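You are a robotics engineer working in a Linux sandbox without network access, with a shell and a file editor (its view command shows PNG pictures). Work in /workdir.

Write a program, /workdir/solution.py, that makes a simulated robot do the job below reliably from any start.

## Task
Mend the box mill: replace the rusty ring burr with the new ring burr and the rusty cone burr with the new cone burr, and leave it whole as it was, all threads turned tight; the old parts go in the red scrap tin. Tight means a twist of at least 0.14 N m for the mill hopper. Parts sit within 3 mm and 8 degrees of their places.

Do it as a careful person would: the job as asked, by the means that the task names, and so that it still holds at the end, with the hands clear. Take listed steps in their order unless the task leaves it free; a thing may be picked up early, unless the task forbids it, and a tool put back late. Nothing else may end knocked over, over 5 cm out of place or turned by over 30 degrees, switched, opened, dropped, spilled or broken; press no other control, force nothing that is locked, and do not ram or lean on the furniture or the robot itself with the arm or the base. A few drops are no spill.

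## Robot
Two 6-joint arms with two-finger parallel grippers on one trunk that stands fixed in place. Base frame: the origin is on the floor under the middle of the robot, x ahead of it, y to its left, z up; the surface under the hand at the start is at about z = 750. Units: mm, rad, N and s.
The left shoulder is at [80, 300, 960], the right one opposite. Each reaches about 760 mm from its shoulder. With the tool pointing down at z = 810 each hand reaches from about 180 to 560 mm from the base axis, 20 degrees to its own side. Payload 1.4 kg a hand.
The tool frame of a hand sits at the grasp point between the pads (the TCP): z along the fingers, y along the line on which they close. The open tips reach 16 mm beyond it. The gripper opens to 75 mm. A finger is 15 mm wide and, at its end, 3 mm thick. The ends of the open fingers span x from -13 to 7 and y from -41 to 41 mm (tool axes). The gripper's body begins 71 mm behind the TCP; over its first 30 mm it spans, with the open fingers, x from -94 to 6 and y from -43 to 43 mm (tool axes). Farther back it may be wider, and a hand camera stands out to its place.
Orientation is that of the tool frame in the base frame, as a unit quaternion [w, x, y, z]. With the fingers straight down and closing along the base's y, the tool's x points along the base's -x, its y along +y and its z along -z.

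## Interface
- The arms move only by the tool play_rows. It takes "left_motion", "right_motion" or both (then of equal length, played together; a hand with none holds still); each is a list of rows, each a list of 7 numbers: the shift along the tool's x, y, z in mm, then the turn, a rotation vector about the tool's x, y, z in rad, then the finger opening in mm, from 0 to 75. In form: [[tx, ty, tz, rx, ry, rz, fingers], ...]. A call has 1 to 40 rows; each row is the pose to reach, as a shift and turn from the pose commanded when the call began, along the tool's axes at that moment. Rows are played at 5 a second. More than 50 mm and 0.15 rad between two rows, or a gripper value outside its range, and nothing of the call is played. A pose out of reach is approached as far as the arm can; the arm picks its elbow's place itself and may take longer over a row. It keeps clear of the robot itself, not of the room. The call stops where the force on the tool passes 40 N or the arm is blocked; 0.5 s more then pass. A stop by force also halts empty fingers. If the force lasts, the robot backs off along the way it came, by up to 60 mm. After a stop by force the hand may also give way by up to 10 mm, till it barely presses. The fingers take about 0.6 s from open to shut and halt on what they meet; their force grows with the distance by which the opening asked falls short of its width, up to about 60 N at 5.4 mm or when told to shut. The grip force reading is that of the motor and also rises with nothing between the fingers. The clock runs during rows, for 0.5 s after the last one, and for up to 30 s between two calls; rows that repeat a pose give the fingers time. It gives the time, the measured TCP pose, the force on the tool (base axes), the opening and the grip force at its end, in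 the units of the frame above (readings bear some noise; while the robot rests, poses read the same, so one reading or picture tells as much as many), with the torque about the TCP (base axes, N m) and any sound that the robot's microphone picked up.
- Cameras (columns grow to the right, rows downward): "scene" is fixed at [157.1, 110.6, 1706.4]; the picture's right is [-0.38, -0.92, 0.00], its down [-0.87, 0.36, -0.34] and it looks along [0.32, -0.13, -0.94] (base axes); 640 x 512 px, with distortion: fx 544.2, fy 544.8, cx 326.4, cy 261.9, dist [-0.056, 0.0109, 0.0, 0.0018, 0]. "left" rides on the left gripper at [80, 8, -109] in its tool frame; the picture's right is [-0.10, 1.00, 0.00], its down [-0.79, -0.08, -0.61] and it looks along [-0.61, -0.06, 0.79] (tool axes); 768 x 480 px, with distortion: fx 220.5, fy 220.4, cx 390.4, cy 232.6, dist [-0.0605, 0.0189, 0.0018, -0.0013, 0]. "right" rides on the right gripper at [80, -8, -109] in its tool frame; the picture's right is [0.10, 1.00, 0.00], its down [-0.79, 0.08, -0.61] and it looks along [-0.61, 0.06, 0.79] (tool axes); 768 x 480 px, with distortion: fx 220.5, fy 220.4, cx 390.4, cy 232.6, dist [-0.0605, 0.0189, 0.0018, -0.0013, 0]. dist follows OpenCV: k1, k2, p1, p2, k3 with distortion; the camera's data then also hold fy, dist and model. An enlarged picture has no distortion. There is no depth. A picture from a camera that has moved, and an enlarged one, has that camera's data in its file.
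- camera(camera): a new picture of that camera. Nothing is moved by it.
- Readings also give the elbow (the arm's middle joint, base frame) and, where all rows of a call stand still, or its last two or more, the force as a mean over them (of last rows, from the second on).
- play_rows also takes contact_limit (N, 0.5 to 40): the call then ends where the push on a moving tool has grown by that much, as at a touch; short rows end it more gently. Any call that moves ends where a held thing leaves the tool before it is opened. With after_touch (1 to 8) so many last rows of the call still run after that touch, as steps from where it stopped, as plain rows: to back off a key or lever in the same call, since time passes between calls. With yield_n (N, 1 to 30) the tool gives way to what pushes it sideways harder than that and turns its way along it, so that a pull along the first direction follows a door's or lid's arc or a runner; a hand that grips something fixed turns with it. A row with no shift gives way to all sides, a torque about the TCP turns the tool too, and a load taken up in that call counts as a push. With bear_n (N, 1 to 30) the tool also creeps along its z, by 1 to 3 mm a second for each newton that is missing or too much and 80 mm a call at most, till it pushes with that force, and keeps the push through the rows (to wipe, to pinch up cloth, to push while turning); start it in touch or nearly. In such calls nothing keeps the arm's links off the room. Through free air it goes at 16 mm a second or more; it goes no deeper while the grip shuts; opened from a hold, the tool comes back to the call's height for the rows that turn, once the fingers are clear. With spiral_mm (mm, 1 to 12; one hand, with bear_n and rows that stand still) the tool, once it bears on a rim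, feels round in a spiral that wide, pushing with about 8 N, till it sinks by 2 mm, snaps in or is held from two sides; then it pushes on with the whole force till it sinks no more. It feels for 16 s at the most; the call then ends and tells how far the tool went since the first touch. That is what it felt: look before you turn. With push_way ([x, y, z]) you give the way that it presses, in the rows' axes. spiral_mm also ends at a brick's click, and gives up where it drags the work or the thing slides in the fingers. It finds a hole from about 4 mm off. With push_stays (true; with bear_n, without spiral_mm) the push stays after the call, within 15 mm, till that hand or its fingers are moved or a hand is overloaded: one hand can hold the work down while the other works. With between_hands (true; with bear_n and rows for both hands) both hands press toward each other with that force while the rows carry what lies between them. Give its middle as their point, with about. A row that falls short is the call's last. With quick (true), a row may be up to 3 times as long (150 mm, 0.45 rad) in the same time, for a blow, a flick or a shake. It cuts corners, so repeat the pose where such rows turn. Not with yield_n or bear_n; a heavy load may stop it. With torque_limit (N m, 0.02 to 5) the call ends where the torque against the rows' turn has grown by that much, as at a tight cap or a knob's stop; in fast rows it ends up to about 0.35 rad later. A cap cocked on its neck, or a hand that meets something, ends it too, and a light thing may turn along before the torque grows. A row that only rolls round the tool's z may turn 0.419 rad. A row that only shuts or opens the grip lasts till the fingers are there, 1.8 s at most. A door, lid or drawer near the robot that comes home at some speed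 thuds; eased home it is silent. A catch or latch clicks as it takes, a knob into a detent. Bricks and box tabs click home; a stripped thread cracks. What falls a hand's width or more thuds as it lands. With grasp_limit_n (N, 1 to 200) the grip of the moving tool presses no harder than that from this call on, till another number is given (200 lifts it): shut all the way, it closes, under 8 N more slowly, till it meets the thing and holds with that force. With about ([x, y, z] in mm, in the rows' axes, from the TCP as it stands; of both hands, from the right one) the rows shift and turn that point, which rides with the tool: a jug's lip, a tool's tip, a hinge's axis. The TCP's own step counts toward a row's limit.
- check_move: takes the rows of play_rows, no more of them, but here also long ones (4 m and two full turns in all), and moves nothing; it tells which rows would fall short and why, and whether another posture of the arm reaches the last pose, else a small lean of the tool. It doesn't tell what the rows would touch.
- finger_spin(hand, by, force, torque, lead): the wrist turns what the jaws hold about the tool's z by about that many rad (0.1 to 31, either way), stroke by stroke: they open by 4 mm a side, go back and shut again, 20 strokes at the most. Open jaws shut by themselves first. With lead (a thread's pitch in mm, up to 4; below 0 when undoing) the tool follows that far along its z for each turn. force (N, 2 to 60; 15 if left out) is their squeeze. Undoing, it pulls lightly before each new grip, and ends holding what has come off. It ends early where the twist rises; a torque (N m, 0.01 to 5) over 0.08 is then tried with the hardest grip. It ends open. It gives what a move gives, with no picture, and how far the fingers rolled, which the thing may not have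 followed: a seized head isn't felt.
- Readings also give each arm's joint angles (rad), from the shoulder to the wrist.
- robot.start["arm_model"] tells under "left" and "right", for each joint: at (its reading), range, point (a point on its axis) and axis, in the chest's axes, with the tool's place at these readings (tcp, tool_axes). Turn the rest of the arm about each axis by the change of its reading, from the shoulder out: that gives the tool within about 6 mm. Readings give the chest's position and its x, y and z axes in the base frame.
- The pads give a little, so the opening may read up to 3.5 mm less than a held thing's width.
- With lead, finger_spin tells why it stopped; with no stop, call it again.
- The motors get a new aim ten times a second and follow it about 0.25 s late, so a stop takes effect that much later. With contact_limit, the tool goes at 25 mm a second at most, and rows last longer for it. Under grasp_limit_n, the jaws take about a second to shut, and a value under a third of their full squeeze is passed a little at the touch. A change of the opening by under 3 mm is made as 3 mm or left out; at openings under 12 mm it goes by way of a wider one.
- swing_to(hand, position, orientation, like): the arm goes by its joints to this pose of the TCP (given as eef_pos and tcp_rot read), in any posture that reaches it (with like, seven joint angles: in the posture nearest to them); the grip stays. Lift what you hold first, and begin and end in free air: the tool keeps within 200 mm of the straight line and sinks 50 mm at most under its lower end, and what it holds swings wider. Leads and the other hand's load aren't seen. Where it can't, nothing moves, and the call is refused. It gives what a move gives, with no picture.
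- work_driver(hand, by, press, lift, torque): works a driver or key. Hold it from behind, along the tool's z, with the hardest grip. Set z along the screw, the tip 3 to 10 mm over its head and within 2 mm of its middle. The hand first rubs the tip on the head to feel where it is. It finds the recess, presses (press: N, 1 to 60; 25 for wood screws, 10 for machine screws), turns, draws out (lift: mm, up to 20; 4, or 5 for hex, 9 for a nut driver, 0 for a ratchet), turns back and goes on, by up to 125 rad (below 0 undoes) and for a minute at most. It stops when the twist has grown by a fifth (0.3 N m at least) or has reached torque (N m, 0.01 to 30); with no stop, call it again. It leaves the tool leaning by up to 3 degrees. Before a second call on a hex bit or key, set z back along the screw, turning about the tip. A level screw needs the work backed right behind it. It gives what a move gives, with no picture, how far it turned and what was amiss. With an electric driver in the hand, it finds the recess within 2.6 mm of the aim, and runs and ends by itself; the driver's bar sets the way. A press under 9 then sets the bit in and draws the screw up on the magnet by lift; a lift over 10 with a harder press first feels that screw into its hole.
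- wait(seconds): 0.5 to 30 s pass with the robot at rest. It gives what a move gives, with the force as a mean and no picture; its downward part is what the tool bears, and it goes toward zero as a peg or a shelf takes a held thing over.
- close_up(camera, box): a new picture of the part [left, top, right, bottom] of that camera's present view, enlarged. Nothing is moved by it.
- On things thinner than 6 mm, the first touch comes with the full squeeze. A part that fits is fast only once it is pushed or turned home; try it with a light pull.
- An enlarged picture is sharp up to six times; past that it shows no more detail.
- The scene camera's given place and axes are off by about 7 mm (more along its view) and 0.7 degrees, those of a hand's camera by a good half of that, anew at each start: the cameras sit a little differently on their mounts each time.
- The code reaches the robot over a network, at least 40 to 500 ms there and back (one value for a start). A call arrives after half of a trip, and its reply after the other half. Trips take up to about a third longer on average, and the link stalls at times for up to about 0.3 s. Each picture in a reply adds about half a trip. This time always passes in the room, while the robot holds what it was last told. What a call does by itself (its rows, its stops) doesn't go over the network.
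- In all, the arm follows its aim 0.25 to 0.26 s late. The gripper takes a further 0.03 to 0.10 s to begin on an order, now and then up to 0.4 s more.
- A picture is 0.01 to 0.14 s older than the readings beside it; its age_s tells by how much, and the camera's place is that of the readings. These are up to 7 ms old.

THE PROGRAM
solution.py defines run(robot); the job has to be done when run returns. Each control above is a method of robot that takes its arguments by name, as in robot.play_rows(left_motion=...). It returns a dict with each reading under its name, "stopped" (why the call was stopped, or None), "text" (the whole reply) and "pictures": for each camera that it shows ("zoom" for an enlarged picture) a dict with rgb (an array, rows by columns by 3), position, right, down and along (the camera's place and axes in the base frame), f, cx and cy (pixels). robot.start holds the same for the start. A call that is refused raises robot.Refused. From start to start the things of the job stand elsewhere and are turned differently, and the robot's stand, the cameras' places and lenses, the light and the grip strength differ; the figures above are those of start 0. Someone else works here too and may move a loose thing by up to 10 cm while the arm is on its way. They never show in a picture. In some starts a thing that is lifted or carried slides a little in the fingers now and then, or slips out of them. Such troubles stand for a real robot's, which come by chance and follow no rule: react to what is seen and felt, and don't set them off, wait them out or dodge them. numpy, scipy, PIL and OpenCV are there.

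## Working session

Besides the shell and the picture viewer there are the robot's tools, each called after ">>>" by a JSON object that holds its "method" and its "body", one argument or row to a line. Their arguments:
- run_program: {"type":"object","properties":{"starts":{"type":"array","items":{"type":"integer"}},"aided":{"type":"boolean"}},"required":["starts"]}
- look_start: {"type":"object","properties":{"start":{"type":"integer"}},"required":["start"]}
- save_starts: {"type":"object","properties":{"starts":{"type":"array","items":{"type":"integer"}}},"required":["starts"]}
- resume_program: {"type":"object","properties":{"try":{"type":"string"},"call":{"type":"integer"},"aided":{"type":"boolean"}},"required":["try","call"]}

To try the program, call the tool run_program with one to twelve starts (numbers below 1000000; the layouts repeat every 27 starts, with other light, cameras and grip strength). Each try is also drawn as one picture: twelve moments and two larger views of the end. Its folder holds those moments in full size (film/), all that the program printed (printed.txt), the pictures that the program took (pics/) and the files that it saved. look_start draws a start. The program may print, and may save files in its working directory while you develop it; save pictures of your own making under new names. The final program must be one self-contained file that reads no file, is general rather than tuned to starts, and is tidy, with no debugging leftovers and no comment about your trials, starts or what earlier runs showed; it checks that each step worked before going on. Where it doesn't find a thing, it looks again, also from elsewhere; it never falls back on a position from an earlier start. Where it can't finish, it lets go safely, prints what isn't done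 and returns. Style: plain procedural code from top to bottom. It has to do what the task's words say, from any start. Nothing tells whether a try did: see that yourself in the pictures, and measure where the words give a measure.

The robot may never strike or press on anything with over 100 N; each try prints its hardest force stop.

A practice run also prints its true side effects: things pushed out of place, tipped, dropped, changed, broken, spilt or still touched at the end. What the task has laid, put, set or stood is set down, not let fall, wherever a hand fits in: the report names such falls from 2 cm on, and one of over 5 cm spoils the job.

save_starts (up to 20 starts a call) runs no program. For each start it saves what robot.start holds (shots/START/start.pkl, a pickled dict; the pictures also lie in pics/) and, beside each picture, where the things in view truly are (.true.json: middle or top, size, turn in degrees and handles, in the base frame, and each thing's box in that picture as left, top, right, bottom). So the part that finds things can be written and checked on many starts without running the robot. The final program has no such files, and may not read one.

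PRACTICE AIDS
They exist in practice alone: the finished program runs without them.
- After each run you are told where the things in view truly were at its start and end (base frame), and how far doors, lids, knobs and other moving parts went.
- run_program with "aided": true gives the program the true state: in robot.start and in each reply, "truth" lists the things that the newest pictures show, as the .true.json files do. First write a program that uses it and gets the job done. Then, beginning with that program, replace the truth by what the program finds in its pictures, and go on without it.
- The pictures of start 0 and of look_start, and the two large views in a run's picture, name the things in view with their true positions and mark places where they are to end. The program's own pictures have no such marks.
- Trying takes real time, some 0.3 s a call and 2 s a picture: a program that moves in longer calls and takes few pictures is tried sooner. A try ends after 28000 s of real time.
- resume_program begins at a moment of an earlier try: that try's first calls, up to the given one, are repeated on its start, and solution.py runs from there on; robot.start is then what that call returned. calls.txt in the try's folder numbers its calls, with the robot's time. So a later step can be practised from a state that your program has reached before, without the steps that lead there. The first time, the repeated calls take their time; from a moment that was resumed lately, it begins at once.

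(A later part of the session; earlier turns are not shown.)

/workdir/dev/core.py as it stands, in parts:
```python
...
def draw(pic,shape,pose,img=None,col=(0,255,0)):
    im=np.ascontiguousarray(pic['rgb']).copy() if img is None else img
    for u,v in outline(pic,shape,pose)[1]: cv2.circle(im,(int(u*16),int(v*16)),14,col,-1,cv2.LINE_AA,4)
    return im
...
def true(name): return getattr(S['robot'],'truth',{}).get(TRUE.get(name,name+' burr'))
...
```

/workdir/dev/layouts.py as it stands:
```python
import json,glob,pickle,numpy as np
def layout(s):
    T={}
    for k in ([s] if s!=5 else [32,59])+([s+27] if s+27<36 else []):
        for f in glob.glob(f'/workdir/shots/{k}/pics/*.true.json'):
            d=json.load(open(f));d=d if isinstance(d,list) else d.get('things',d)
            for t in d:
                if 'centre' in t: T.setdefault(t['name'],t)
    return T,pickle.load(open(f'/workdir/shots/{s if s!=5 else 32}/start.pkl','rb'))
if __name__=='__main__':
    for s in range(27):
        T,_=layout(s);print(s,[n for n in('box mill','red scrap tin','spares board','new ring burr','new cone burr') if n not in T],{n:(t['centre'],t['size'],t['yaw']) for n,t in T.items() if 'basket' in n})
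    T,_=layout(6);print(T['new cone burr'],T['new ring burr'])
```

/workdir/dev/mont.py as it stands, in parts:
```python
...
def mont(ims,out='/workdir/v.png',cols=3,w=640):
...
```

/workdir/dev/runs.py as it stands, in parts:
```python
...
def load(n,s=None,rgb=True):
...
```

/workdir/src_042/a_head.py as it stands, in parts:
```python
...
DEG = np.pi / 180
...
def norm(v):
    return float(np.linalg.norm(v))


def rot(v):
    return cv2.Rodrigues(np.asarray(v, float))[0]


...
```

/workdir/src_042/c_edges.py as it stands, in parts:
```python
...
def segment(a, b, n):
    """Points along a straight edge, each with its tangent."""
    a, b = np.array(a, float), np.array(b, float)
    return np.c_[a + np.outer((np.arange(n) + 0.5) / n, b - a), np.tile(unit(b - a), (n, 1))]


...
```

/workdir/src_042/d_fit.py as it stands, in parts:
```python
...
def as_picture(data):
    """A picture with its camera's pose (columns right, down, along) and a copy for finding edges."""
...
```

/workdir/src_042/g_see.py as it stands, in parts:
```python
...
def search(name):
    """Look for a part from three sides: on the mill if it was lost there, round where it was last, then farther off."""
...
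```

View /workdir/runs/043_start193/film.png

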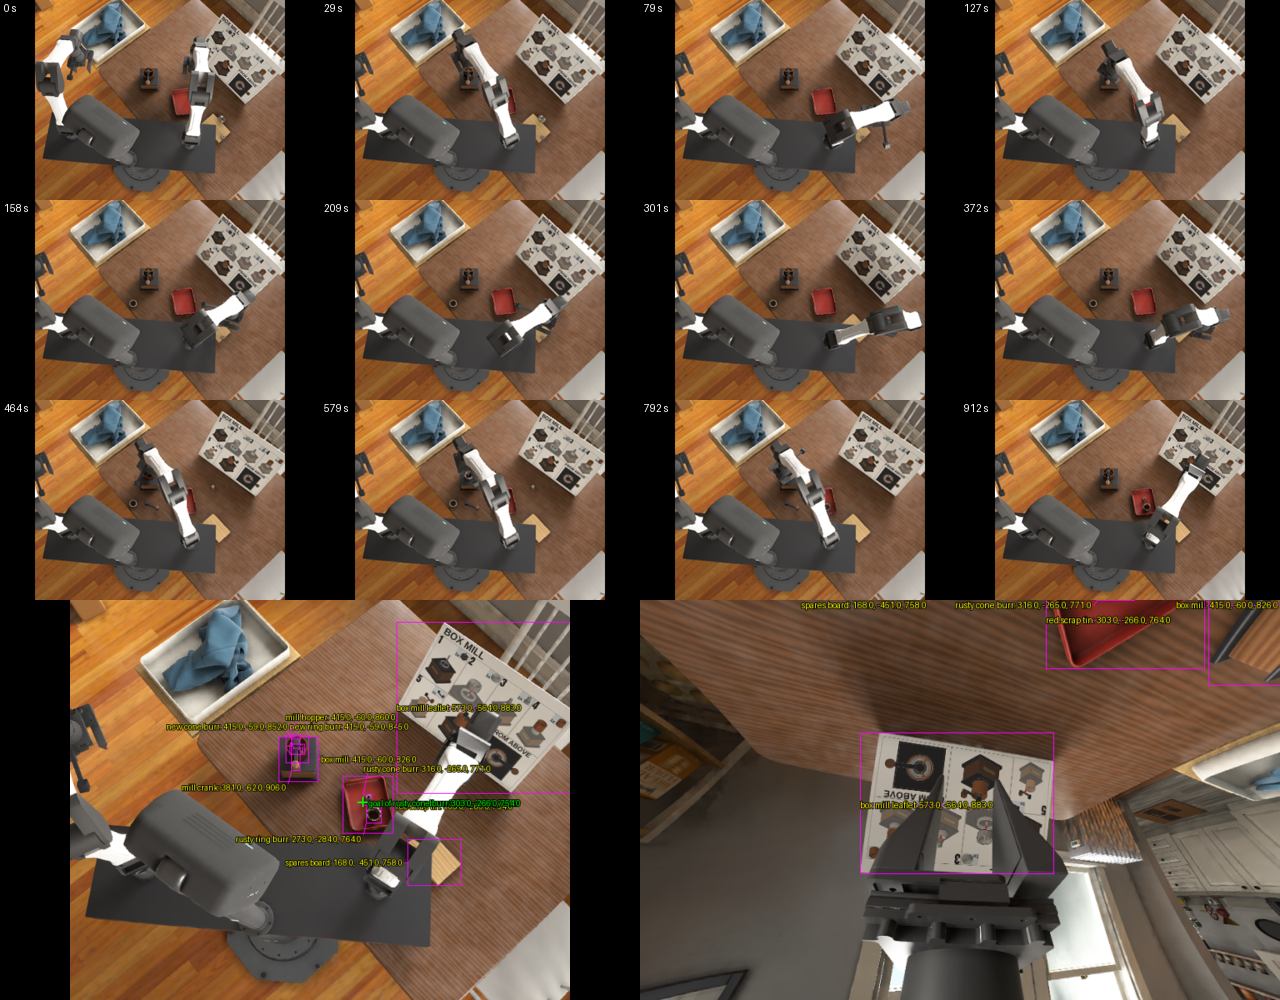

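View /workdir/runs/043_start191/film.png

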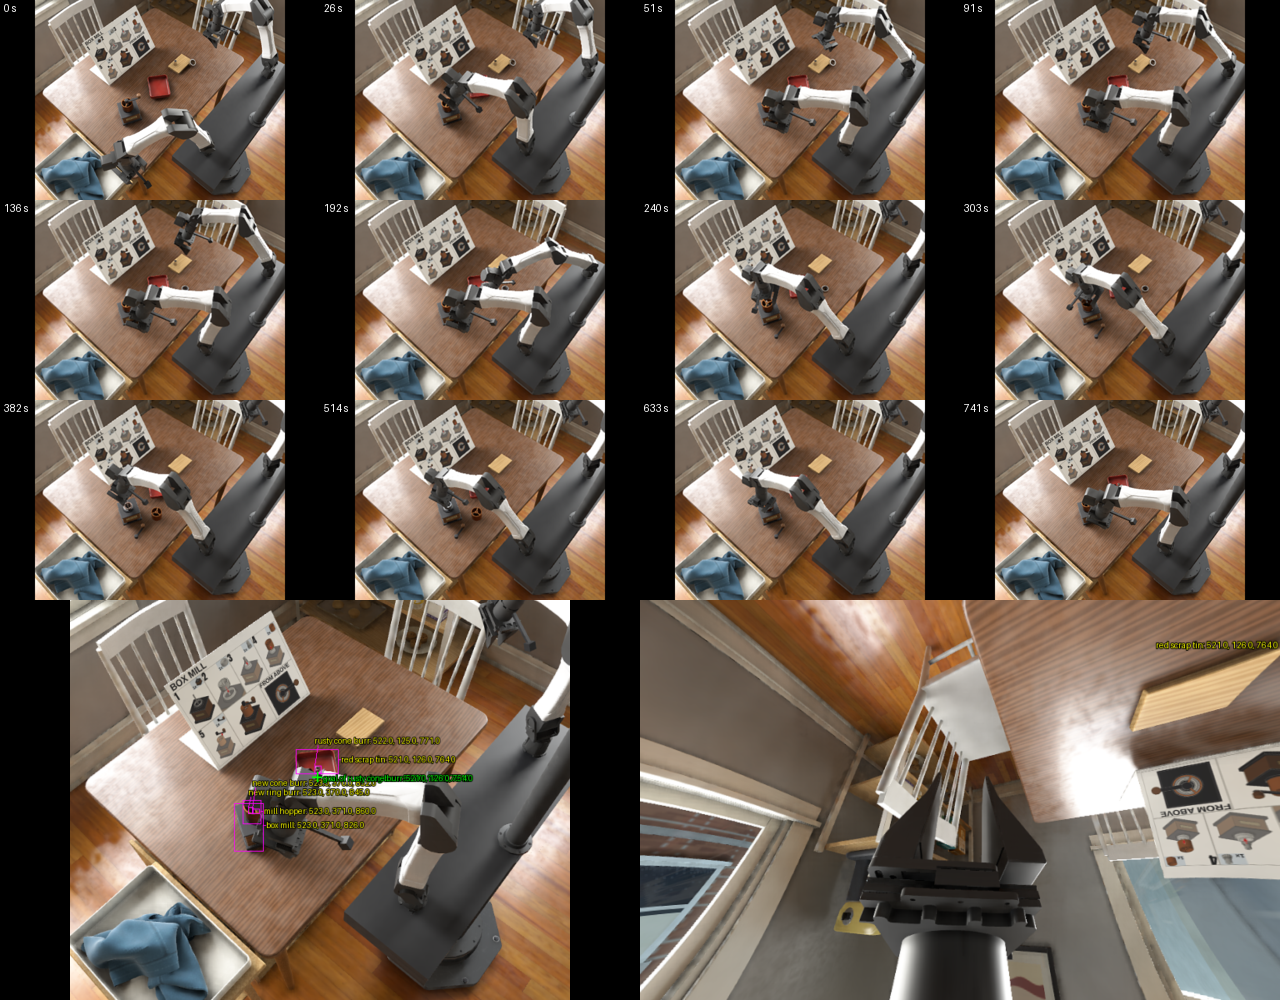

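```bash
cd /workdir; awk '$2>330 && $2<470' runs/043_start193/calls.txt | awk '{printf "%s:%s:%s  ",$1,$2,substr($4,1,5)} END{print ""}'; ls runs/043_start193/pics | grep png | tr '\n' ' ' | cut -c1-3500; echo; cat dev/mont.py; ls runs/043_start191/pics | grep png | wc -l; cat runs/043_start193/pics/$(ls runs/043_start193/pics | grep json | sed -n 90p)
```

```text
220:332.4:play_  221:332.5:close  222:333.7:wait  223:333.8:close  224:335.0:wait  225:335.1:close  226:336.3:wait  227:350.0:play_  228:350.1:close  229:351.3:wait  230:351.4:close  231:352.6:wait  232:352.8:close  233:354.0:wait  234:354.1:close  235:355.3:wait  236:355.4:close  237:356.6:wait  238:356.8:close  239:357.9:wait  240:359.5:play_  241:359.6:close  242:360.8:wait  243:360.9:close  244:362.1:wait  245:362.2:close  246:363.4:wait  247:363.6:close  248:364.9:wait  249:365.0:close  250:366.2:wait  251:366.3:close  252:367.5:wait  253:369.6:play_  254:369.7:close  255:370.9:wait  256:371.0:close  257:372.2:wait  258:372.3:close  259:373.5:wait  260:373.7:close  261:374.9:wait  262:375.0:close  263:376.2:wait  264:376.3:close  265:377.5:wait  266:381.6:play_  267:381.8:close  268:383.8:play_  269:384.6:play_  270:385.4:play_  271:386.2:play_  272:387.5:play_  273:389.1:play_  274:389.9:play_  275:390.0:close  276:394.9:play_  277:395.0:close  278:396.6:play_  279:397.5:play_  280:398.9:play_  281:400.1:play_  282:401.5:play_  283:401.6:close  284:407.5:play_  285:407.6:close  286:410.0:play_  287:411.2:play_  288:412.6:play_  289:412.8:close  290:417.1:play_  291:417.2:close  292:418.4:wait  293:418.5:close  294:419.7:wait  295:419.8:close  296:421.0:wait  297:422.7:play_  298:424.1:play_  299:425.3:play_  300:426.8:play_  301:426.9:close  302:428.1:wait  303:428.2:close  304:429.4:wait  305:429.5:close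  306:430.7:wait  307:435.9:play_  308:437.7:play_  309:437.9:close  310:439.1:wait  311:439.2:close  312:440.4:wait  313:440.5:close  314:441.6:wait  315:442.5:close  316:443.7:wait  317:443.8:close  318:445.0:wait  319:445.1:close  320:446.3:wait  321:448.6:play_  322:449.4:play_  323:451.2:play_  324:456.2:play_  325:457.8:play_  326:459.0:play_  327:464.3:play_  328:465.9:play_  329:466.0:close  330:467.1:play_  331:468.8:play_  
000_left.png 000_right.png 000_scene.png 002_left.png 003_zoom.png 005_zoom.png 006_zoom.png 010_right.png 011_zoom.png 012_zoom.png 015_right.png 016_zoom.png 017_zoom.png 020_zoom.png 021_zoom.png 023_zoom.png 026_zoom.png 028_zoom.png 031_zoom.png 033_zoom.png 035_zoom.png 039_zoom.png 041_zoom.png 042_zoom.png 045_zoom.png 047_zoom.png 049_zoom.png 053_zoom.png 055_zoom.png 057_zoom.png 062_zoom.png 066_zoom.png 068_zoom.png 070_zoom.png 074_zoom.png 075_zoom.png 077_zoom.png 080_zoom.png 084_zoom.png 088_zoom.png 090_zoom.png 092_zoom.png 099_zoom.png 101_zoom.png 104_zoom.png 109_zoom.png 111_zoom.png 113_zoom.png 117_zoom.png 119_zoom.png 121_zoom.png 126_zoom.png 129_zoom.png 132_zoom.png 134_zoom.png 138_zoom.png 139_zoom.png 141_zoom.png 142_zoom.png 144_zoom.png 145_zoom.png 149_zoom.png 151_zoom.png 153_zoom.png 156_zoom.png 158_zoom.png 160_zoom.png 164_zoom.png 166_zoom.png 168_zoom.png 170_zoom.png 174_zoom.png 176_zoom.png 178_zoom.png 180_zoom.png 182_zoom.png 184_zoom.png 187_zoom.png 190_zoom.png 192_zoom.png 201_zoom.png 204_zoom.png 206_zoom.png 208_zoom.png 211_zoom.png 214_zoom.png 216_zoom.png 217_zoom.png 220_zoom.png 222_zoom.png 224_zoom.png 230_zoom.png 232_zoom.png 234_zoom.png 241_zoom.png 243_zoom.png 245_zoom.png 248_zoom.png 250_zoom.png 252_zoom.png 255_zoom.png 258_zoom.png 260_zoom.png 262_zoom.png 265_zoom.png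 267_zoom.png 269_zoom.png 272_zoom.png 274_zoom.png 276_zoom.png 278_zoom.png 280_zoom.png 282_zoom.png 285_zoom.png 287_zoom.png 290_zoom.png 292_zoom.png 294_zoom.png 296_zoom.png 299_zoom.png 307_zoom.png 310_zoom.png 316_zoom.png 318_zoom.png 322_zoom.png 325_zoom.png 327_zoom.png 329_zoom.png 335_zoom.png 337_zoom.png 339_zoom.png 343_zoom.png 346_zoom.png 348_zoom.png 350_zoom.png 352_zoom.png 354_zoom.png 365_zoom.png 373_zoom.png 375_zoom.png 377_zoom.png 390_zoom.png 399_zoom.png 401_zoom.png 403_zoom.png 406_zoom.png 414_zoom.png 416_zoom.png 423_zoom.png 425_zoom.png 431_zoom.png 433_zoom.png 434_zoom.png 439_zoom.png 442_zoom.png 444_zoom.png 450_zoom.png 452_zoom.png 453_zoom.png 458_zoom.png 460_zoom.png 462_zoom.png 464_zoom.png 472_zoom.png 474_zoom.png 476_zoom.png 479_zoom.png 480_zoom.png 483_zoom.png 484_zoom.png 495_zoom.png 496_zoom.png 508_zoom.png 510_zoom.png 511_zoom.png 520_zoom.png 521_zoom.png 524_zoom.png 531_zoom.png 533_zoom.png 534_zoom.png 537_zoom.png 538_zoom.png 549_zoom.png 550_zoom.png 553_zoom.png 558_zoom.png 560_zoom.png 561_zoom.png 564_zoom.png 565_zoom.png 577_zoom.png 578_zoom.png 587_zoom.png 588_zoom.png 591_zoom.png 593_zoom.png 595_zoom.png 598_zoom.png 600_zoom.png 602_zoom.png 611_zoom.png 613_zoom.png 615_zoom.png 625_zoom.png 627_zoom.png 629_zoom.png 639_zoom.png 641_zoom.png 643_zoom.png 651_zoom.png 653_zoom.png 656_zoom.png 657_zoom.png 659_zoom.png 661_zoom.png 663_zoom.png 670_zoom.png 672_zoom.png 674_zoom.png 677_zoom.png 678_zoom.png 681_zoom.png 682_zoom.png 693_zoom.png 694_zoom.png 706_zoom.png 707_zoom.png 

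import sys,glob,numpy as np
from PIL import Image
def mont(ims,out='/workdir/v.png',cols=3,w=640):
    L=[]
    for im in ims:
        if isinstance(im,str): im=Image.open(im).convert('RGB')
        else: im=Image.fromarray(np.ascontiguousarray(im))
        L.append(im.resize((w,int(round(im.height*w/im.width))),Image.LANCZOS))
    h=max(i.height for i in L);rows=(len(L)+cols-1)//cols
    M=Image.new('RGB',(w*min(cols,len(L)),h*rows))
    for i,im in enumerate(L): M.paste(im,(w*(i%cols),h*(i//cols)))
    M.save(out)
if __name__=='__main__':
    run=sorted(glob.glob(f'/workdir/runs/{int(sys.argv[1]):03d}_*'))[0]
    fs=[f for f in sorted(glob.glob(run+'/pics/*.png')) if '/000_' not in f]
    idx=eval(sys.argv[2]) if len(sys.argv)>2 else range(len(fs))
    print(len(fs))
    mont([fs[i] for i in idx],cols=int(sys.argv[3]) if len(sys.argv)>3 else 3,w=int(sys.argv[4]) if len(sys.argv)>4 else 640)
143
{"position": [144.4, -500.0, 981.6], "right": [0.9977, 0.0551, 0.0401], "down": [0.0456, -0.9771, 0.2079], "along": [0.0506, -0.2056, -0.9774], "f": 1247.0, "cx": 353.5, "cy": 522.8, "age_s": 0.039}
```

```bash
cd /workdir; python3 - <<'EOF'
import json,glob
for f in sorted(glob.glob('runs/043_start193/pics/*_zoom.json')):
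    n=int(f.split('/')[-1][:3])
    if 60<n<380:
        j=json.load(open(f));print(n,j['position'],[round(x,2) for x in j['along']],round(j['f']),end=' | ')
        if n%2: print()
EOF
awk '$2<332' runs/043_start193/calls.txt | awk '{printf "%s:%d:%s  ",$1,$2,substr($4,1,1)} END{print ""}'
```

```text
62 [42.6, -531.0, 1006.8] [0.69, 0.31, -0.65] 360 | 66 [202.4, -351.7, 1014.3] [-0.17, -0.7, -0.69] 358 | 68 [202.3, -351.3, 1014.0] [-0.17, -0.7, -0.69] 358 | 70 [202.3, -351.3, 1014.0] [-0.17, -0.7, -0.69] 358 | 74 [123.2, -463.0, 957.1] [0.63, -0.21, -0.75] 1292 | 75 [123.0, -463.1, 957.3] [0.63, -0.21, -0.75] 1292 | 
77 [157.2, -448.0, 943.5] [0.45, -0.32, -0.83] 1048 | 
80 [157.2, -447.9, 943.5] [0.45, -0.32, -0.83] 1048 | 84 [156.6, -446.7, 941.1] [0.44, -0.32, -0.84] 992 | 88 [282.0, -99.9, 888.9] [-0.06, 0.89, -0.45] 991 | 90 [281.9, -100.0, 889.0] [-0.06, 0.89, -0.45] 991 | 92 [281.9, -100.0, 889.0] [-0.06, 0.89, -0.45] 991 | 99 [275.9, -99.0, 880.0] [-0.06, 0.9, -0.43] 1057 | 
101 [276.0, -99.0, 879.9] [-0.06, 0.9, -0.43] 1057 | 
104 [276.0, -99.0, 879.9] [-0.06, 0.9, -0.43] 1057 | 109 [200.3, -364.9, 1017.9] [-0.16, -0.67, -0.72] 455 | 
111 [200.2, -364.9, 1017.9] [-0.16, -0.67, -0.72] 455 | 
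113 [200.2, -364.9, 1017.9] [-0.16, -0.67, -0.72] 455 | 
117 [203.0, -353.1, 1016.8] [-0.16, -0.7, -0.69] 361 | 
119 [203.1, -353.1, 1016.7] [-0.16, -0.7, -0.69] 361 | 
121 [203.1, -353.1, 1016.7] [-0.16, -0.7, -0.69] 361 | 
126 [43.4, -531.0, 1010.3] [0.69, 0.3, -0.65] 362 | 129 [203.5, -352.5, 1014.9] [-0.17, -0.7, -0.69] 358 | 
132 [203.5, -352.5, 1014.9] [-0.17, -0.7, -0.69] 358 | 134 [203.5, -352.4, 1014.9] [-0.17, -0.7, -0.69] 358 | 138 [44.9, -452.3, 1003.7] [0.48, -0.39, -0.79] 1282 | 139 [45.0, -452.2, 1003.9] [0.48, -0.39, -0.79] 1282 | 
141 [37.2, -451.5, 1004.9] [0.46, -0.39, -0.8] 1284 | 
142 [37.2, -451.5, 1004.9] [0.46, -0.39, -0.8] 1285 | 144 [30.1, -421.1, 996.4] [0.5, -0.51, -0.7] 1287 | 145 [30.1, -421.1, 996.4] [0.5, -0.51, -0.7] 1285 | 
149 [198.9, -329.1, 1005.9] [-0.2, -0.75, -0.63] 462 | 
151 [198.9, -329.1, 1005.9] [-0.2, -0.75, -0.63] 462 | 
153 [198.9, -329.0, 1005.8] [-0.2, -0.75, -0.63] 462 | 
156 [202.0, -440.9, 1015.8] [-0.5, -0.49, -0.71] 353 | 158 [202.0, -441.0, 1015.8] [-0.5, -0.49, -0.71] 353 | 160 [202.0, -441.0, 1015.8] [-0.5, -0.49, -0.71] 353 | 164 [-3.2, -448.3, 1020.0] [0.62, -0.34, -0.71] 363 | 166 [101.4, -435.0, 1034.9] [0.08, -0.55, -0.83] 360 | 168 [101.4, -435.0, 1034.9] [0.08, -0.55, -0.83] 360 | 170 [101.4, -435.0, 1034.9] [0.08, -0.55, -0.83] 360 | 174 [95.9, -427.1, 1008.9] [0.09, -0.58, -0.81] 1281 | 176 [95.9, -426.9, 1008.9] [0.09, -0.58, -0.81] 1281 | 178 [95.9, -426.9, 1008.9] [0.09, -0.58, -0.81] 1281 | 180 [95.9, -426.9, 1008.8] [0.09, -0.58, -0.81] 1282 | 182 [95.9, -426.9, 1008.8] [0.09, -0.58, -0.81] 1282 | 184 [95.9, -426.8, 1008.8] [0.09, -0.58, -0.81] 1282 | 187 [99.4, -474.7, 980.4] [0.03, -0.36, -0.93] 1215 | 
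190 [99.5, -474.7, 980.5] [0.03, -0.36, -0.93] 1215 | 192 [99.5, -474.6, 980.4] [0.03, -0.36, -0.93] 1215 | 201 [89.9, -523.9, 1023.8] [0.57, 0.09, -0.82] 464 | 
204 [157.2, -453.5, 1034.4] [-0.2, -0.48, -0.85] 360 | 206 [157.2, -453.5, 1034.4] [-0.2, -0.48, -0.85] 360 | 208 [157.2, -453.5, 1034.4] [-0.2, -0.48, -0.85] 360 | 211 [-38.5, -460.8, 1007.2] [0.77, -0.13, -0.63] 366 | 
214 [-7.9, -450.8, 1015.8] [0.65, -0.31, -0.69] 358 | 216 [75.7, -439.4, 1002.6] [0.53, -0.4, -0.75] 1284 | 217 [75.7, -439.4, 1002.6] [0.53, -0.4, -0.75] 1287 | 
220 [144.3, -500.1, 981.6] [0.05, -0.21, -0.98] 1247 | 222 [144.4, -500.0, 981.6] [0.05, -0.21, -0.98] 1247 | 224 [144.4, -500.0, 981.6] [0.05, -0.21, -0.98] 1247 | 230 [145.8, -498.8, 980.1] [0.04, -0.19, -0.98] 1202 | 232 [145.8, -498.8, 980.1] [0.04, -0.19, -0.98] 1202 | 234 [145.8, -498.8, 980.1] [0.04, -0.19, -0.98] 1202 | 241 [334.9, -419.6, 1005.5] [-0.32, -0.73, -0.6] 361 | 
243 [334.9, -419.5, 1005.5] [-0.32, -0.73, -0.6] 361 | 
245 [334.9, -419.5, 1005.5] [-0.32, -0.73, -0.6] 361 | 
248 [141.5, -485.6, 1002.6] [0.73, -0.34, -0.6] 362 | 250 [223.0, -410.8, 1000.8] [0.29, -0.76, -0.59] 362 | 252 [223.0, -410.8, 1000.8] [0.29, -0.76, -0.59] 362 | 255 [223.0, -410.8, 1000.8] [0.29, -0.76, -0.59] 362 | 
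258 [238.5, -450.4, 931.2] [0.27, -0.73, -0.62] 1288 | 260 [238.2, -449.9, 931.0] [0.27, -0.73, -0.63] 1288 | 262 [238.1, -449.9, 931.0] [0.27, -0.73, -0.63] 1288 | 265 [238.1, -450.1, 931.0] [0.27, -0.73, -0.62] 1290 | 
267 [238.1, -450.0, 931.0] [0.27, -0.73, -0.63] 1290 | 
269 [238.1, -450.0, 930.9] [0.27, -0.73, -0.63] 1290 | 
272 [240.1, -445.1, 930.8] [0.28, -0.72, -0.63] 1294 | 274 [240.1, -445.1, 930.8] [0.28, -0.72, -0.63] 1294 | 276 [240.1, -445.1, 930.8] [0.28, -0.72, -0.63] 1294 | 278 [240.1, -445.1, 930.8] [0.28, -0.72, -0.63] 1294 | 280 [240.1, -445.1, 930.8] [0.28, -0.72, -0.63] 1294 | 282 [240.2, -445.1, 930.8] [0.28, -0.72, -0.63] 1294 | 285 [152.2, -431.6, 950.4] [-0.04, -0.66, -0.75] 1295 | 
287 [151.9, -431.7, 950.3] [-0.04, -0.66, -0.75] 1295 | 
290 [151.9, -431.7, 950.3] [-0.04, -0.66, -0.75] 1295 | 292 [151.9, -431.7, 950.3] [-0.04, -0.66, -0.75] 1294 | 294 [151.8, -431.7, 950.3] [-0.04, -0.66, -0.75] 1294 | 296 [151.8, -431.7, 950.3] [-0.04, -0.66, -0.75] 1294 | 299 [255.4, -558.5, 954.7] [0.27, -0.11, -0.96] 1252 | 
307 [259.4, -553.1, 940.0] [0.25, -0.09, -0.96] 1086 | 
310 [283.3, -507.2, 829.5] [0.83, 0.55, 0.05] 1085 | 316 [284.5, -507.2, 827.6] [0.84, 0.55, 0.01] 1034 | 318 [326.4, -110.6, 1051.0] [0.66, 0.39, -0.64] 481 | 322 [329.1, -108.7, 1027.2] [0.66, 0.37, -0.65] 458 | 325 [284.6, -148.7, 908.7] [-0.04, 0.75, -0.66] 456 | 
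327 [284.6, -148.8, 908.7] [-0.04, 0.75, -0.66] 456 | 
329 [284.6, -148.8, 908.7] [-0.04, 0.75, -0.66] 456 | 
335 [284.2, -142.9, 905.6] [-0.05, 0.7, -0.71] 552 | 
337 [284.2, -142.8, 905.7] [-0.05, 0.7, -0.71] 552 | 
339 [284.2, -142.8, 905.7] [-0.05, 0.7, -0.71] 552 | 
343 [363.0, 26.7, 1011.4] [0.4, -0.64, -0.66] 447 | 
346 [362.9, 26.8, 1011.2] [0.4, -0.64, -0.66] 447 | 348 [362.9, 26.7, 1011.2] [0.4, -0.64, -0.66] 447 | 350 [363.0, 26.7, 1011.2] [0.4, -0.64, -0.66] 445 | 352 [363.0, 26.7, 1011.2] [0.4, -0.64, -0.66] 445 | 354 [363.0, 26.6, 1011.2] [0.4, -0.64, -0.66] 445 | 365 [364.2, 30.6, 973.4] [0.4, -0.63, -0.67] 443 | 
373 [363.0, 28.4, 972.3] [0.4, -0.62, -0.67] 441 | 
375 [363.1, 28.4, 972.5] [0.4, -0.62, -0.67] 441 | 
377 [363.2, 28.4, 972.5] [0.4, -0.62, -0.67] 441 | 
1:2:p  2:2:c  3:5:c  4:8:c  5:9:c  6:12:p  7:14:p  8:14:c  9:16:c  10:17:c  11:20:p  12:20:c  13:22:c  14:24:c  15:29:p  16:29:c  17:29:c  18:33:p  19:33:c  20:37:p  21:37:c  22:39:w  23:39:c  24:43:p  25:43:c  26:44:w  27:44:c  28:45:w  29:45:c  30:47:w  31:52:p  32:52:c  33:56:p  34:56:c  35:57:c  36:62:p  37:62:c  38:63:w  39:63:c  40:65:w  41:65:c  42:66:w  43:69:p  44:69:c  45:70:w  46:70:c  47:71:w  48:71:c  49:73:w  50:78:p  51:79:p  52:80:c  53:85:p  54:86:p  55:86:c  56:88:w  57:88:c  58:89:w  59:89:c  60:90:w  61:109:p  62:109:c  63:110:c  64:114:p  65:114:c  66:116:w  67:116:c  68:117:p  69:119:p  70:121:p  71:121:c  72:127:p  73:130:p  74:130:c  75:131:w  76:131:c  77:132:w  78:132:c  79:133:w  80:135:p  81:137:p  82:138:p  83:139:p  84:139:c  85:140:w  86:141:c  87:142:w  88:142:c  89:143:w  90:149:p  91:152:p  92:152:c  93:153:w  94:154:c  95:155:w  96:155:c  97:156:w  98:158:p  99:158:c  100:159:w  101:159:c  102:161:w  103:161:c  104:162:w  105:167:p  106:168:p  107:168:c  108:174:p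  109:175:p  110:175:c  111:177:w  112:177:c  113:178:w  114:178:c  115:179:w  116:197:p  117:197:c  118:198:c  119:199:p  120:199:c  121:200:c  122:201:p  123:201:c  124:202:c  125:204:p  126:209:p  127:209:c  128:210:w  129:210:c  130:211:w  131:211:c  132:212:w  133:215:p  134:215:c  135:216:w  136:217:c  137:218:w  138:218:c  139:219:w  140:223:p  141:223:c  142:226:p  143:226:c  144:228:w  145:228:c  146:229:w  147:229:c  148:230:w  149:241:p  150:241:c  151:242:w  152:242:c  153:244:w  154:244:c  155:245:w  156:245:c  157:246:w  158:246:c  159:248:w  160:248:c  161:249:w  162:253:p  163:253:c  164:254:w  165:254:c  166:256:w  167:256:c  168:257:w  169:259:p  170:259:p  171:260:p  172:261:p  173:263:p  174:264:p  175:268:p  176:268:c  177:272:p  178:272:c  179:273:w  180:273:c  181:275:w  182:275:c  183:276:w  184:280:p  185:280:c  186:282:p  187:282:c  188:295:p  189:295:c  190:295:c  191:300:p  192:300:c  193:301:w  194:302:c  195:303:w  196:303:c  197:304:w  198:306:p  199:307:p  200:309:p  201:310:p  202:310:c  203:311:w  204:311:c  205:312:w  206:312:c  207:314:w  208:316:p  209:317:p  210:319:p  211:321:p  212:321:c  213:322:w  214:323:c  215:324:w  216:324:c  217:325:w  218:329:p  219:329:c  
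```

```bash
cd /workdir; python3 - <<'EOF'
import sys,glob,json;sys.path.insert(0,'dev')
from mont import *
a=['runs/043_start193/film/07_372s.png','runs/043_start193/film/08_464s.png']
a=sorted(glob.glob('runs/043_start193/film/0[78]*'))+['runs/043_start193/pics/%d_zoom.png'%n for n in (310,316)]
# 191: the pictures that look at the tin last
import numpy as np
L=[]
for f in sorted(glob.glob('runs/043_start191/pics/*_zoom.json')):
    j=json.load(open(f));p=np.array(j['position'])
    if np.linalg.norm(p[:2]-[470,140])<110: L.append((f,j['position'],round(j['f'])))
for l in L[-14:]: print(l)
a+=[l[0].replace('json','png') for l in L[-2:]]
mont(a,cols=3,w=600)
EOF
cat dev/fake.py | cut -c1-220; python3 -c "
import json,glob
for f in sorted(glob.glob('/workdir/shots/*/pics/*.true.json'))[:400]:
    for t in json.load(open(f)):
        if 'leaflet' in t['name']: print(f,t);raise SystemExit
"
```

```text
('runs/043_start191/pics/045_zoom.json', [387.6, 179.7, 999.8], 447)
('runs/043_start191/pics/247_zoom.json', [427.6, 173.9, 921.5], 358)
('runs/043_start191/pics/248_zoom.json', [427.5, 173.9, 921.5], 1185)
('runs/043_start191/pics/253_zoom.json', [424.8, 178.8, 908.3], 1294)
('runs/043_start191/pics/286_zoom.json', [400.2, 177.2, 1006.8], 364)
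import sys,time,io,contextlib; sys.path.insert(0,'/workdir/dev')
import core
from core import *
from layouts import layout
SAVE[0]=False
class Fake:
    Refused=KeyError
    def __init__(s,k,cone_turn=0):
        T,st=layout(k);s.n=0;s.t=0;s.T=T
        if 'red scrap tin' not in T: T['red scrap tin']=dict(centre=[500,110,764],yaw=30)
        tp=lambda n:(rot(T[n]['yaw']*DEG*Z),np.array([*T[n]['centre'][:2],750.]))
        s.P={'mill':tp('box mill'),'tin':tp('red scrap tin'),'board':tp('spares board')}
        for n,z in(('rusty ring',85),('rusty cone',85),('hopper',85),('crank',141)): s.P[n]=shifted(s.P['mill'],z*Z)
        for n in('new ring','new cone'):
            t=T[n+' burr'];c=np.array(t['centre'],float);tilt=t['tilt']*DEG
            if t['tilt']==0: s.P[n]=np.eye(3),np.array([c[0],c[1],766.]);continue
            if t['tilt']<60:
                l=apply(inverse(s.P['board']),c);k_=int(abs(l[1])-45>abs(l[0])-70);yaw=heading(s.P['board'][0][:,k_]*np.sign(l[k_]))
            else: yaw=bearing('right',c)+cone_turn*DEG;tilt=(96.3 if n=='new cone' else 90)*DEG
            s.P[n]=resting(n,rot(yaw*Z)@rot(tilt*Y),np.array([c[0],c[1],750.]))
        s.q={h:np.delete(np.array(st[h+'_joint angles']),2) for h in SIDE};s.w={h:75. for h in SIDE};s.held={};s.thread=0
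        s.start={**st,**s.reply()};s.worst={}
    def reply(s,**k):
        r=dict(stopped=None,time_s=round(s.t,1))
        for h in SIDE: r.update({h+'_joint angles':np.insert(s.q[h],2,0),h+'_eef_pos':forward(h,s.q[h])[1],h+'_grip_width':s.w[h]})
        return {**r,**k}
    def play_rows(s,**k):
        s.n+=1;h='left' if 'left_motion' in k else 'right';rows=np.array(k[h+'_motion']);T0=last=forward(h,s.q[h]);s.t+=.2*len(rows)+.9;out={}
        assert len(rows)<=40
        for r in rows:
            T=chain(T0,(rot(r[3:6]),r[:3]));g=gap(last,T);assert norm(g[:3])<=50 and norm(g[3:])<=.15,g
            if s.held.get(h,[0])[0]=='hopper' and 85<=s.P['hopper'][1][2]-750<89.5 and abs(g[5])>.01 and r[6]==0:
                if s.thread+g[5]<0: out['stopped']='torque';break
                s.thread=min(s.thread+g[5],THREAD)
            last=T;q=joints_for(h,T);assert slack(q)>-.1,q;s.q[h]=q
            if h in s.held: s.P[s.held[h][0]]=chain(T,s.held[h][1])
            b=s.T.get('shallow washing basket')
            if b:
                B=arm_balls(h,T,hand_balls(s.w[h]));d=(distances(placed(faces([block((-193,193),(-140,140),(0,70))]),(rot(b['yaw']*DEG*Z),np.array([*b['centre'][:2],750.]))),B[:,:3])[0]-B[:,3]).min()
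                s.worst['basket']=min(s.worst.get('basket',1e9),round(d))
        w=rows[-1,6]
        if w==0 and h not in s.held:
            n=min((n for n in s.P if n not in BIG and abs(model(n)['gape']-s.w[h])<3),key=lambda n:min(norm(apply(s.P[n],hh*Z)-apply(last,d*Z)) for hh,d in model(n)['holds']))
            s.held[h]=n,chain(inverse(last),s.P[n]);s.w[h]=model(n)['width']
        elif w>0:
            if h in s.held:
                n,_=s.held.pop(h);P=s.P[n]
                if norm((P[1]-s.P['mill'][1])[:2])<10: s.P[n]=P[0],s.P['mill'][1]+Z*(85+s.thread/np.pi if n=='hopper' else model(n)['home'])
                else:
                    tilt=min(model(n)['tilts'],key=lambda t:abs(t*DEG-lean(P)))*DEG
                    s.P[n]=resting(n,rot((tilt-lean(P))*unit(np.cross(Z,P[0][:,2])))@P[0],middle(n,P)*[1,1,0]+(750+4*(outside('tin',P[1])<0))*Z)
            s.w[h]=w
        if k.get('bear_n',0)>20: out['heard']='snap'
        return s.reply(**out)
    def camera(s,camera): s.n+=1;return dict(pictures=s.start['pictures'])
def R(): return S['robot']
def pic(): R().n+=1;R().t+=.6;R().pics=getattr(R(),'pics',0)+1
def f_measure(hand,name,*a,**k):
    pic();P=R().P[name]
    if name not in BIG and name!='crank' and name in S['poses']: P=between(S['poses'][name][0][:,2],P[0][:,2])@S['poses'][name][0],P[1]
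    return np.float64(.9),P
core.measure=core.measure_roughly=f_measure
core.see_held=lambda hand:pic()
core.measure_mount=lambda hand:S['mount score'].update({hand:.8})
core.spot=lambda hand,wide,name:note(name,R().P[name]) if hand=='right' else None
core.candidates=lambda name,pics,centre:[(np.float64(.8),R().P[name])]
core.scrutinize=lambda hand,name,g:(look_at(hand,middle(name,g),80),f_measure(hand,name))[1]
core.close_up=lambda *a,**k:pic()
core.match=lambda *a,**k:(.9,R().P['crank'])
core.dbg_fit=lambda *a:None
if __name__=='__main__':
    for a in sys.argv[2:]:
        k,turn=(list(map(int,a.split(':')))+[0])[:2];r=Fake(k,turn);t0=time.time();buf=io.StringIO()
        with contextlib.redirect_stdout(buf):
            try: core.run(r)
            except Exception:
                import traceback;traceback.print_exc(file=sys.stdout)
        L=buf.getvalue().split('\n');open(f'/tmp/fake_{a}.txt','w').write(buf.getvalue())
        print('#####',a,'calls',r.n,'pics',getattr(r,'pics',0),'t %.0f'%r.t,'cpu %.0f'%(time.time()-t0),r.worst,'plans',sum('PLAN' in l for l in L),flush=True)
        if sys.argv[1]=='v': print(buf.getvalue())
        else:
            for l in L:
                if re_ok:=any(w in l for w in(('PLAN','stroke') if sys.argv[1]=='p' else ())+('Trouble','Not done','Error','File')): print('  ',l[:230],flush=True)Traceback (most recent call last):
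  File "<string>", line 5, in <module>
    if 'leaflet' in t['name']: print(f,t);raise SystemExit
                    ~^^^^^^^^
TypeError: string indices must be integers, not 'str'
```

View /workdir/v.png

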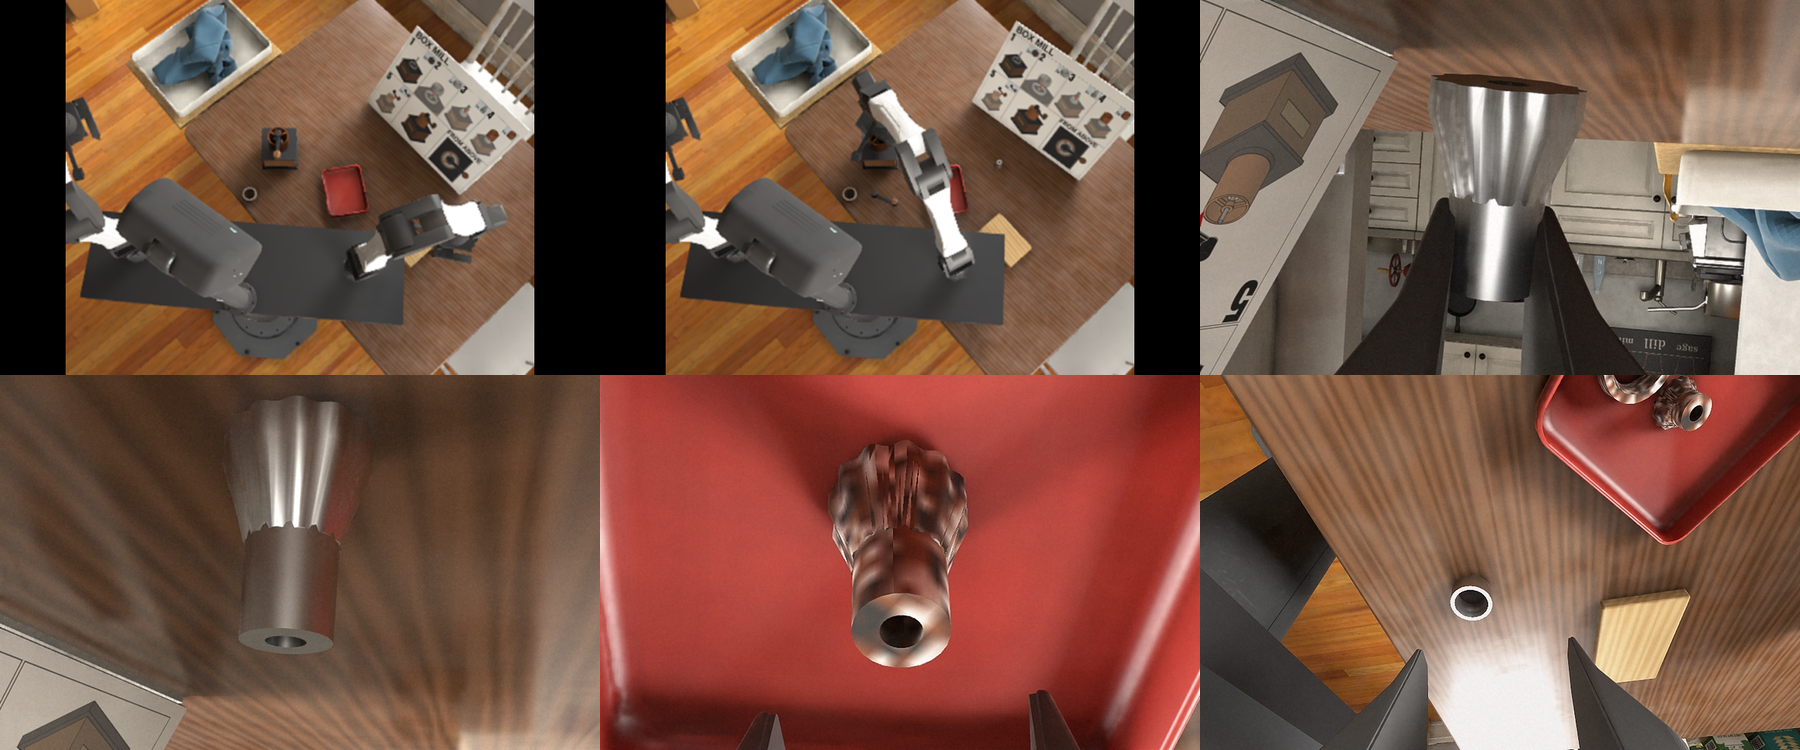

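```bash
cd /workdir; cat dev/layouts.py | cut -c1-200; python3 - <<'EOF'
import sys;sys.path.insert(0,'dev')
from layouts import layout
import numpy as np
for k in range(27):
    T,st=layout(k);b=T.get('spares board');l=T.get('box mill leaflet')
    if k==0 or (l and k<3): print(l)
    print(k,b and (b['centre'],b['yaw']),l and (l['centre'],l['yaw'],l['size'],l['tilt']),T['box mill']['centre'][:2],T.get('red scrap tin',{}).get('centre'))
EOF
ls shots | tr '\n' ' '; ls shots/0 shots/0/pics
```

```text
import json,glob,pickle,numpy as np
def layout(s):
    T={}
    for k in ([s] if s!=5 else [32,59])+([s+27] if s+27<36 else []):
        for f in glob.glob(f'/workdir/shots/{k}/pics/*.true.json'):
            d=json.load(open(f));d=d if isinstance(d,list) else d.get('things',d)
            for t in d:
                if 'centre' in t: T.setdefault(t['name'],t)
    return T,pickle.load(open(f'/workdir/shots/{s if s!=5 else 32}/start.pkl','rb'))
if __name__=='__main__':
    for s in range(27):
        T,_=layout(s);print(s,[n for n in('box mill','red scrap tin','spares board','new ring burr','new cone burr') if n not in T],{n:(t['centre'],t['size'],t['yaw']) for n,t in T.items() if 'basket'
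    T,_=layout(6);print(T['new cone burr'],T['new ring burr'])
None
0 ([488.0, -200.0, 758.0], -90.0) None [465.0, 223.0] [550.0, 15.0, 764.0]
1 ([488.0, -150.0, 758.0], -90.0) None [482.0, 287.0] [489.0, 39.0, 764.0]
2 ([538.0, -100.0, 758.0], -90.0) None [522.0, 373.0] None
3 ([488.0, -250.0, 758.0], -90.0) None [549.0, 174.0] [442.0, -61.0, 764.0]
4 ([168.0, -451.0, 758.0], -135.0) ([537.0, -537.0, 883.0], -135.0, [420.0, 193.0, 265.0], 0) [416.0, -60.0] [303.0, -266.0, 764.0]
5 ([488.0, -150.0, 758.0], -90.0) None [485.0, 301.0] [567.0, 96.0, 764.0]
6 ([488.0, -150.0, 758.0], -90.0) None [456.0, 351.0] [482.0, 36.0, 764.0]
7 ([488.0, -200.0, 758.0], -90.0) None [443.0, 236.0] [456.0, -26.0, 764.0]
8 ([310.0, -380.0, 758.0], -135.0) ([679.0, -466.0, 883.0], -135.0, [420.0, 193.0, 265.0], 0) [479.0, -53.0] [542.0, -258.0, 764.0]
9 ([438.0, -200.0, 758.0], -90.0) None [431.0, 229.0] [468.0, 2.0, 764.0]
10 ([538.0, -200.0, 758.0], -90.0) None [487.0, 251.0] [621.0, -3.0, 764.0]
11 ([488.0, -100.0, 758.0], -90.0) None [453.0, 400.0] [499.0, 91.0, 764.0]
12 ([488.0, -250.0, 758.0], -90.0) None [485.0, 191.0] [484.0, -16.0, 764.0]
13 ([488.0, -200.0, 758.0], -90.0) None [384.0, 156.0] [477.0, -25.0, 764.0]
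14 ([488.0, -250.0, 758.0], -90.0) None [512.0, 204.0] [561.0, -1.0, 764.0]
15 ([538.0, -150.0, 758.0], -90.0) None [444.0, 193.0] [613.0, 92.0, 764.0]
16 ([488.0, -250.0, 758.0], -90.0) None [454.0, 183.0] [550.0, -51.0, 764.0]
17 ([538.0, -200.0, 758.0], -90.0) None [496.0, 222.0] [499.0, 17.0, 764.0]
18 ([488.0, -150.0, 758.0], -90.0) None [403.0, 236.0] [468.0, 44.0, 764.0]
19 ([488.0, -250.0, 758.0], -90.0) None [478.0, 259.0] [467.0, -70.0, 764.0]
20 ([488.0, -150.0, 758.0], -90.0) None [491.0, 297.0] [475.0, 41.0, 764.0]
21 ([488.0, -200.0, 758.0], -90.0) None [463.0, 177.0] [538.0, -17.0, 764.0]
22 ([438.0, -250.0, 758.0], -90.0) None [495.0, 255.0] [402.0, 8.0, 764.0]
23 ([538.0, -100.0, 758.0], -90.0) None [460.0, 259.0] [621.0, 61.0, 764.0]
24 ([538.0, -200.0, 758.0], -90.0) None [518.0, 244.0] [618.0, 27.0, 764.0]
25 ([438.0, -250.0, 758.0], -90.0) ([760.0, -50.0, 883.0], -90.0, [420.0, 193.0, 265.0], 0) [450.0, 246.0] [404.0, -26.0, 764.0]
26 ([438.0, -200.0, 758.0], -90.0) None [482.0, 234.0] [410.0, 13.0, 764.0]
0 1 10 11 12 13 14 15 16 17 18 19 2 20 21 22 23 24 25 26 27 28 29 3 30 31 32 33 34 35 4 59 6 7 8 9 shots/0:
pics
start.pkl

shots/0/pics:
000_left.json
000_left.png
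000_left.true.json
000_right.json
000_right.png
000_right.true.json
000_scene.json
000_scene.png
000_scene.true.json
```

```bash
cd /workdir; cat > dev/leaf.py <<'EOF'
import sys,glob,json,time,pickle,re;sys.path.insert(0,'/workdir/dev')
from core import *
from layouts import layout
from PIL import Image
def truth(k):
    b=layout(k%27)[0]['spares board'];a=(b['yaw']+90)*DEG
    return rot(a*Z),np.array([*b['centre'][:2],750.])+rot(a*Z)@[225.5,200,0]
def samples():
    out={}
    for f in sorted(glob.glob('/workdir/runs/*_start*/pics/000_scene.png'))+sorted(glob.glob('/workdir/shots/*/pics/000_scene.png')):
        k=int(re.search(r'(start|shots/)(\d+)',f).group(2));out.setdefault(k,f)
    return out
def load(f):
    j=json.load(open(f.replace('.png','.json')));j['rgb']=np.array(Image.open(f).convert('RGB'));return j
def card(eye):
    c=[(0,-210,0),(0,210,0),(134,210,265),(134,-210,265)]
    return np.vstack([segment(a,b,30) for a,b in zip(c,c[1:]+c[:1])])
if __name__=='__main__':
    from mont import mont
    A=samples();print(len(A));ims=[]
    for k in list(A)[40:240:9][:20]:
        pic=dict(as_picture(load(A[k])),blockers=np.zeros((0,14,4)));ims.append(draw(pic,card,truth(k)))
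    mont(ims,cols=5,w=384)
EOF
python3 dev/leaf.py
```

```text
136
```

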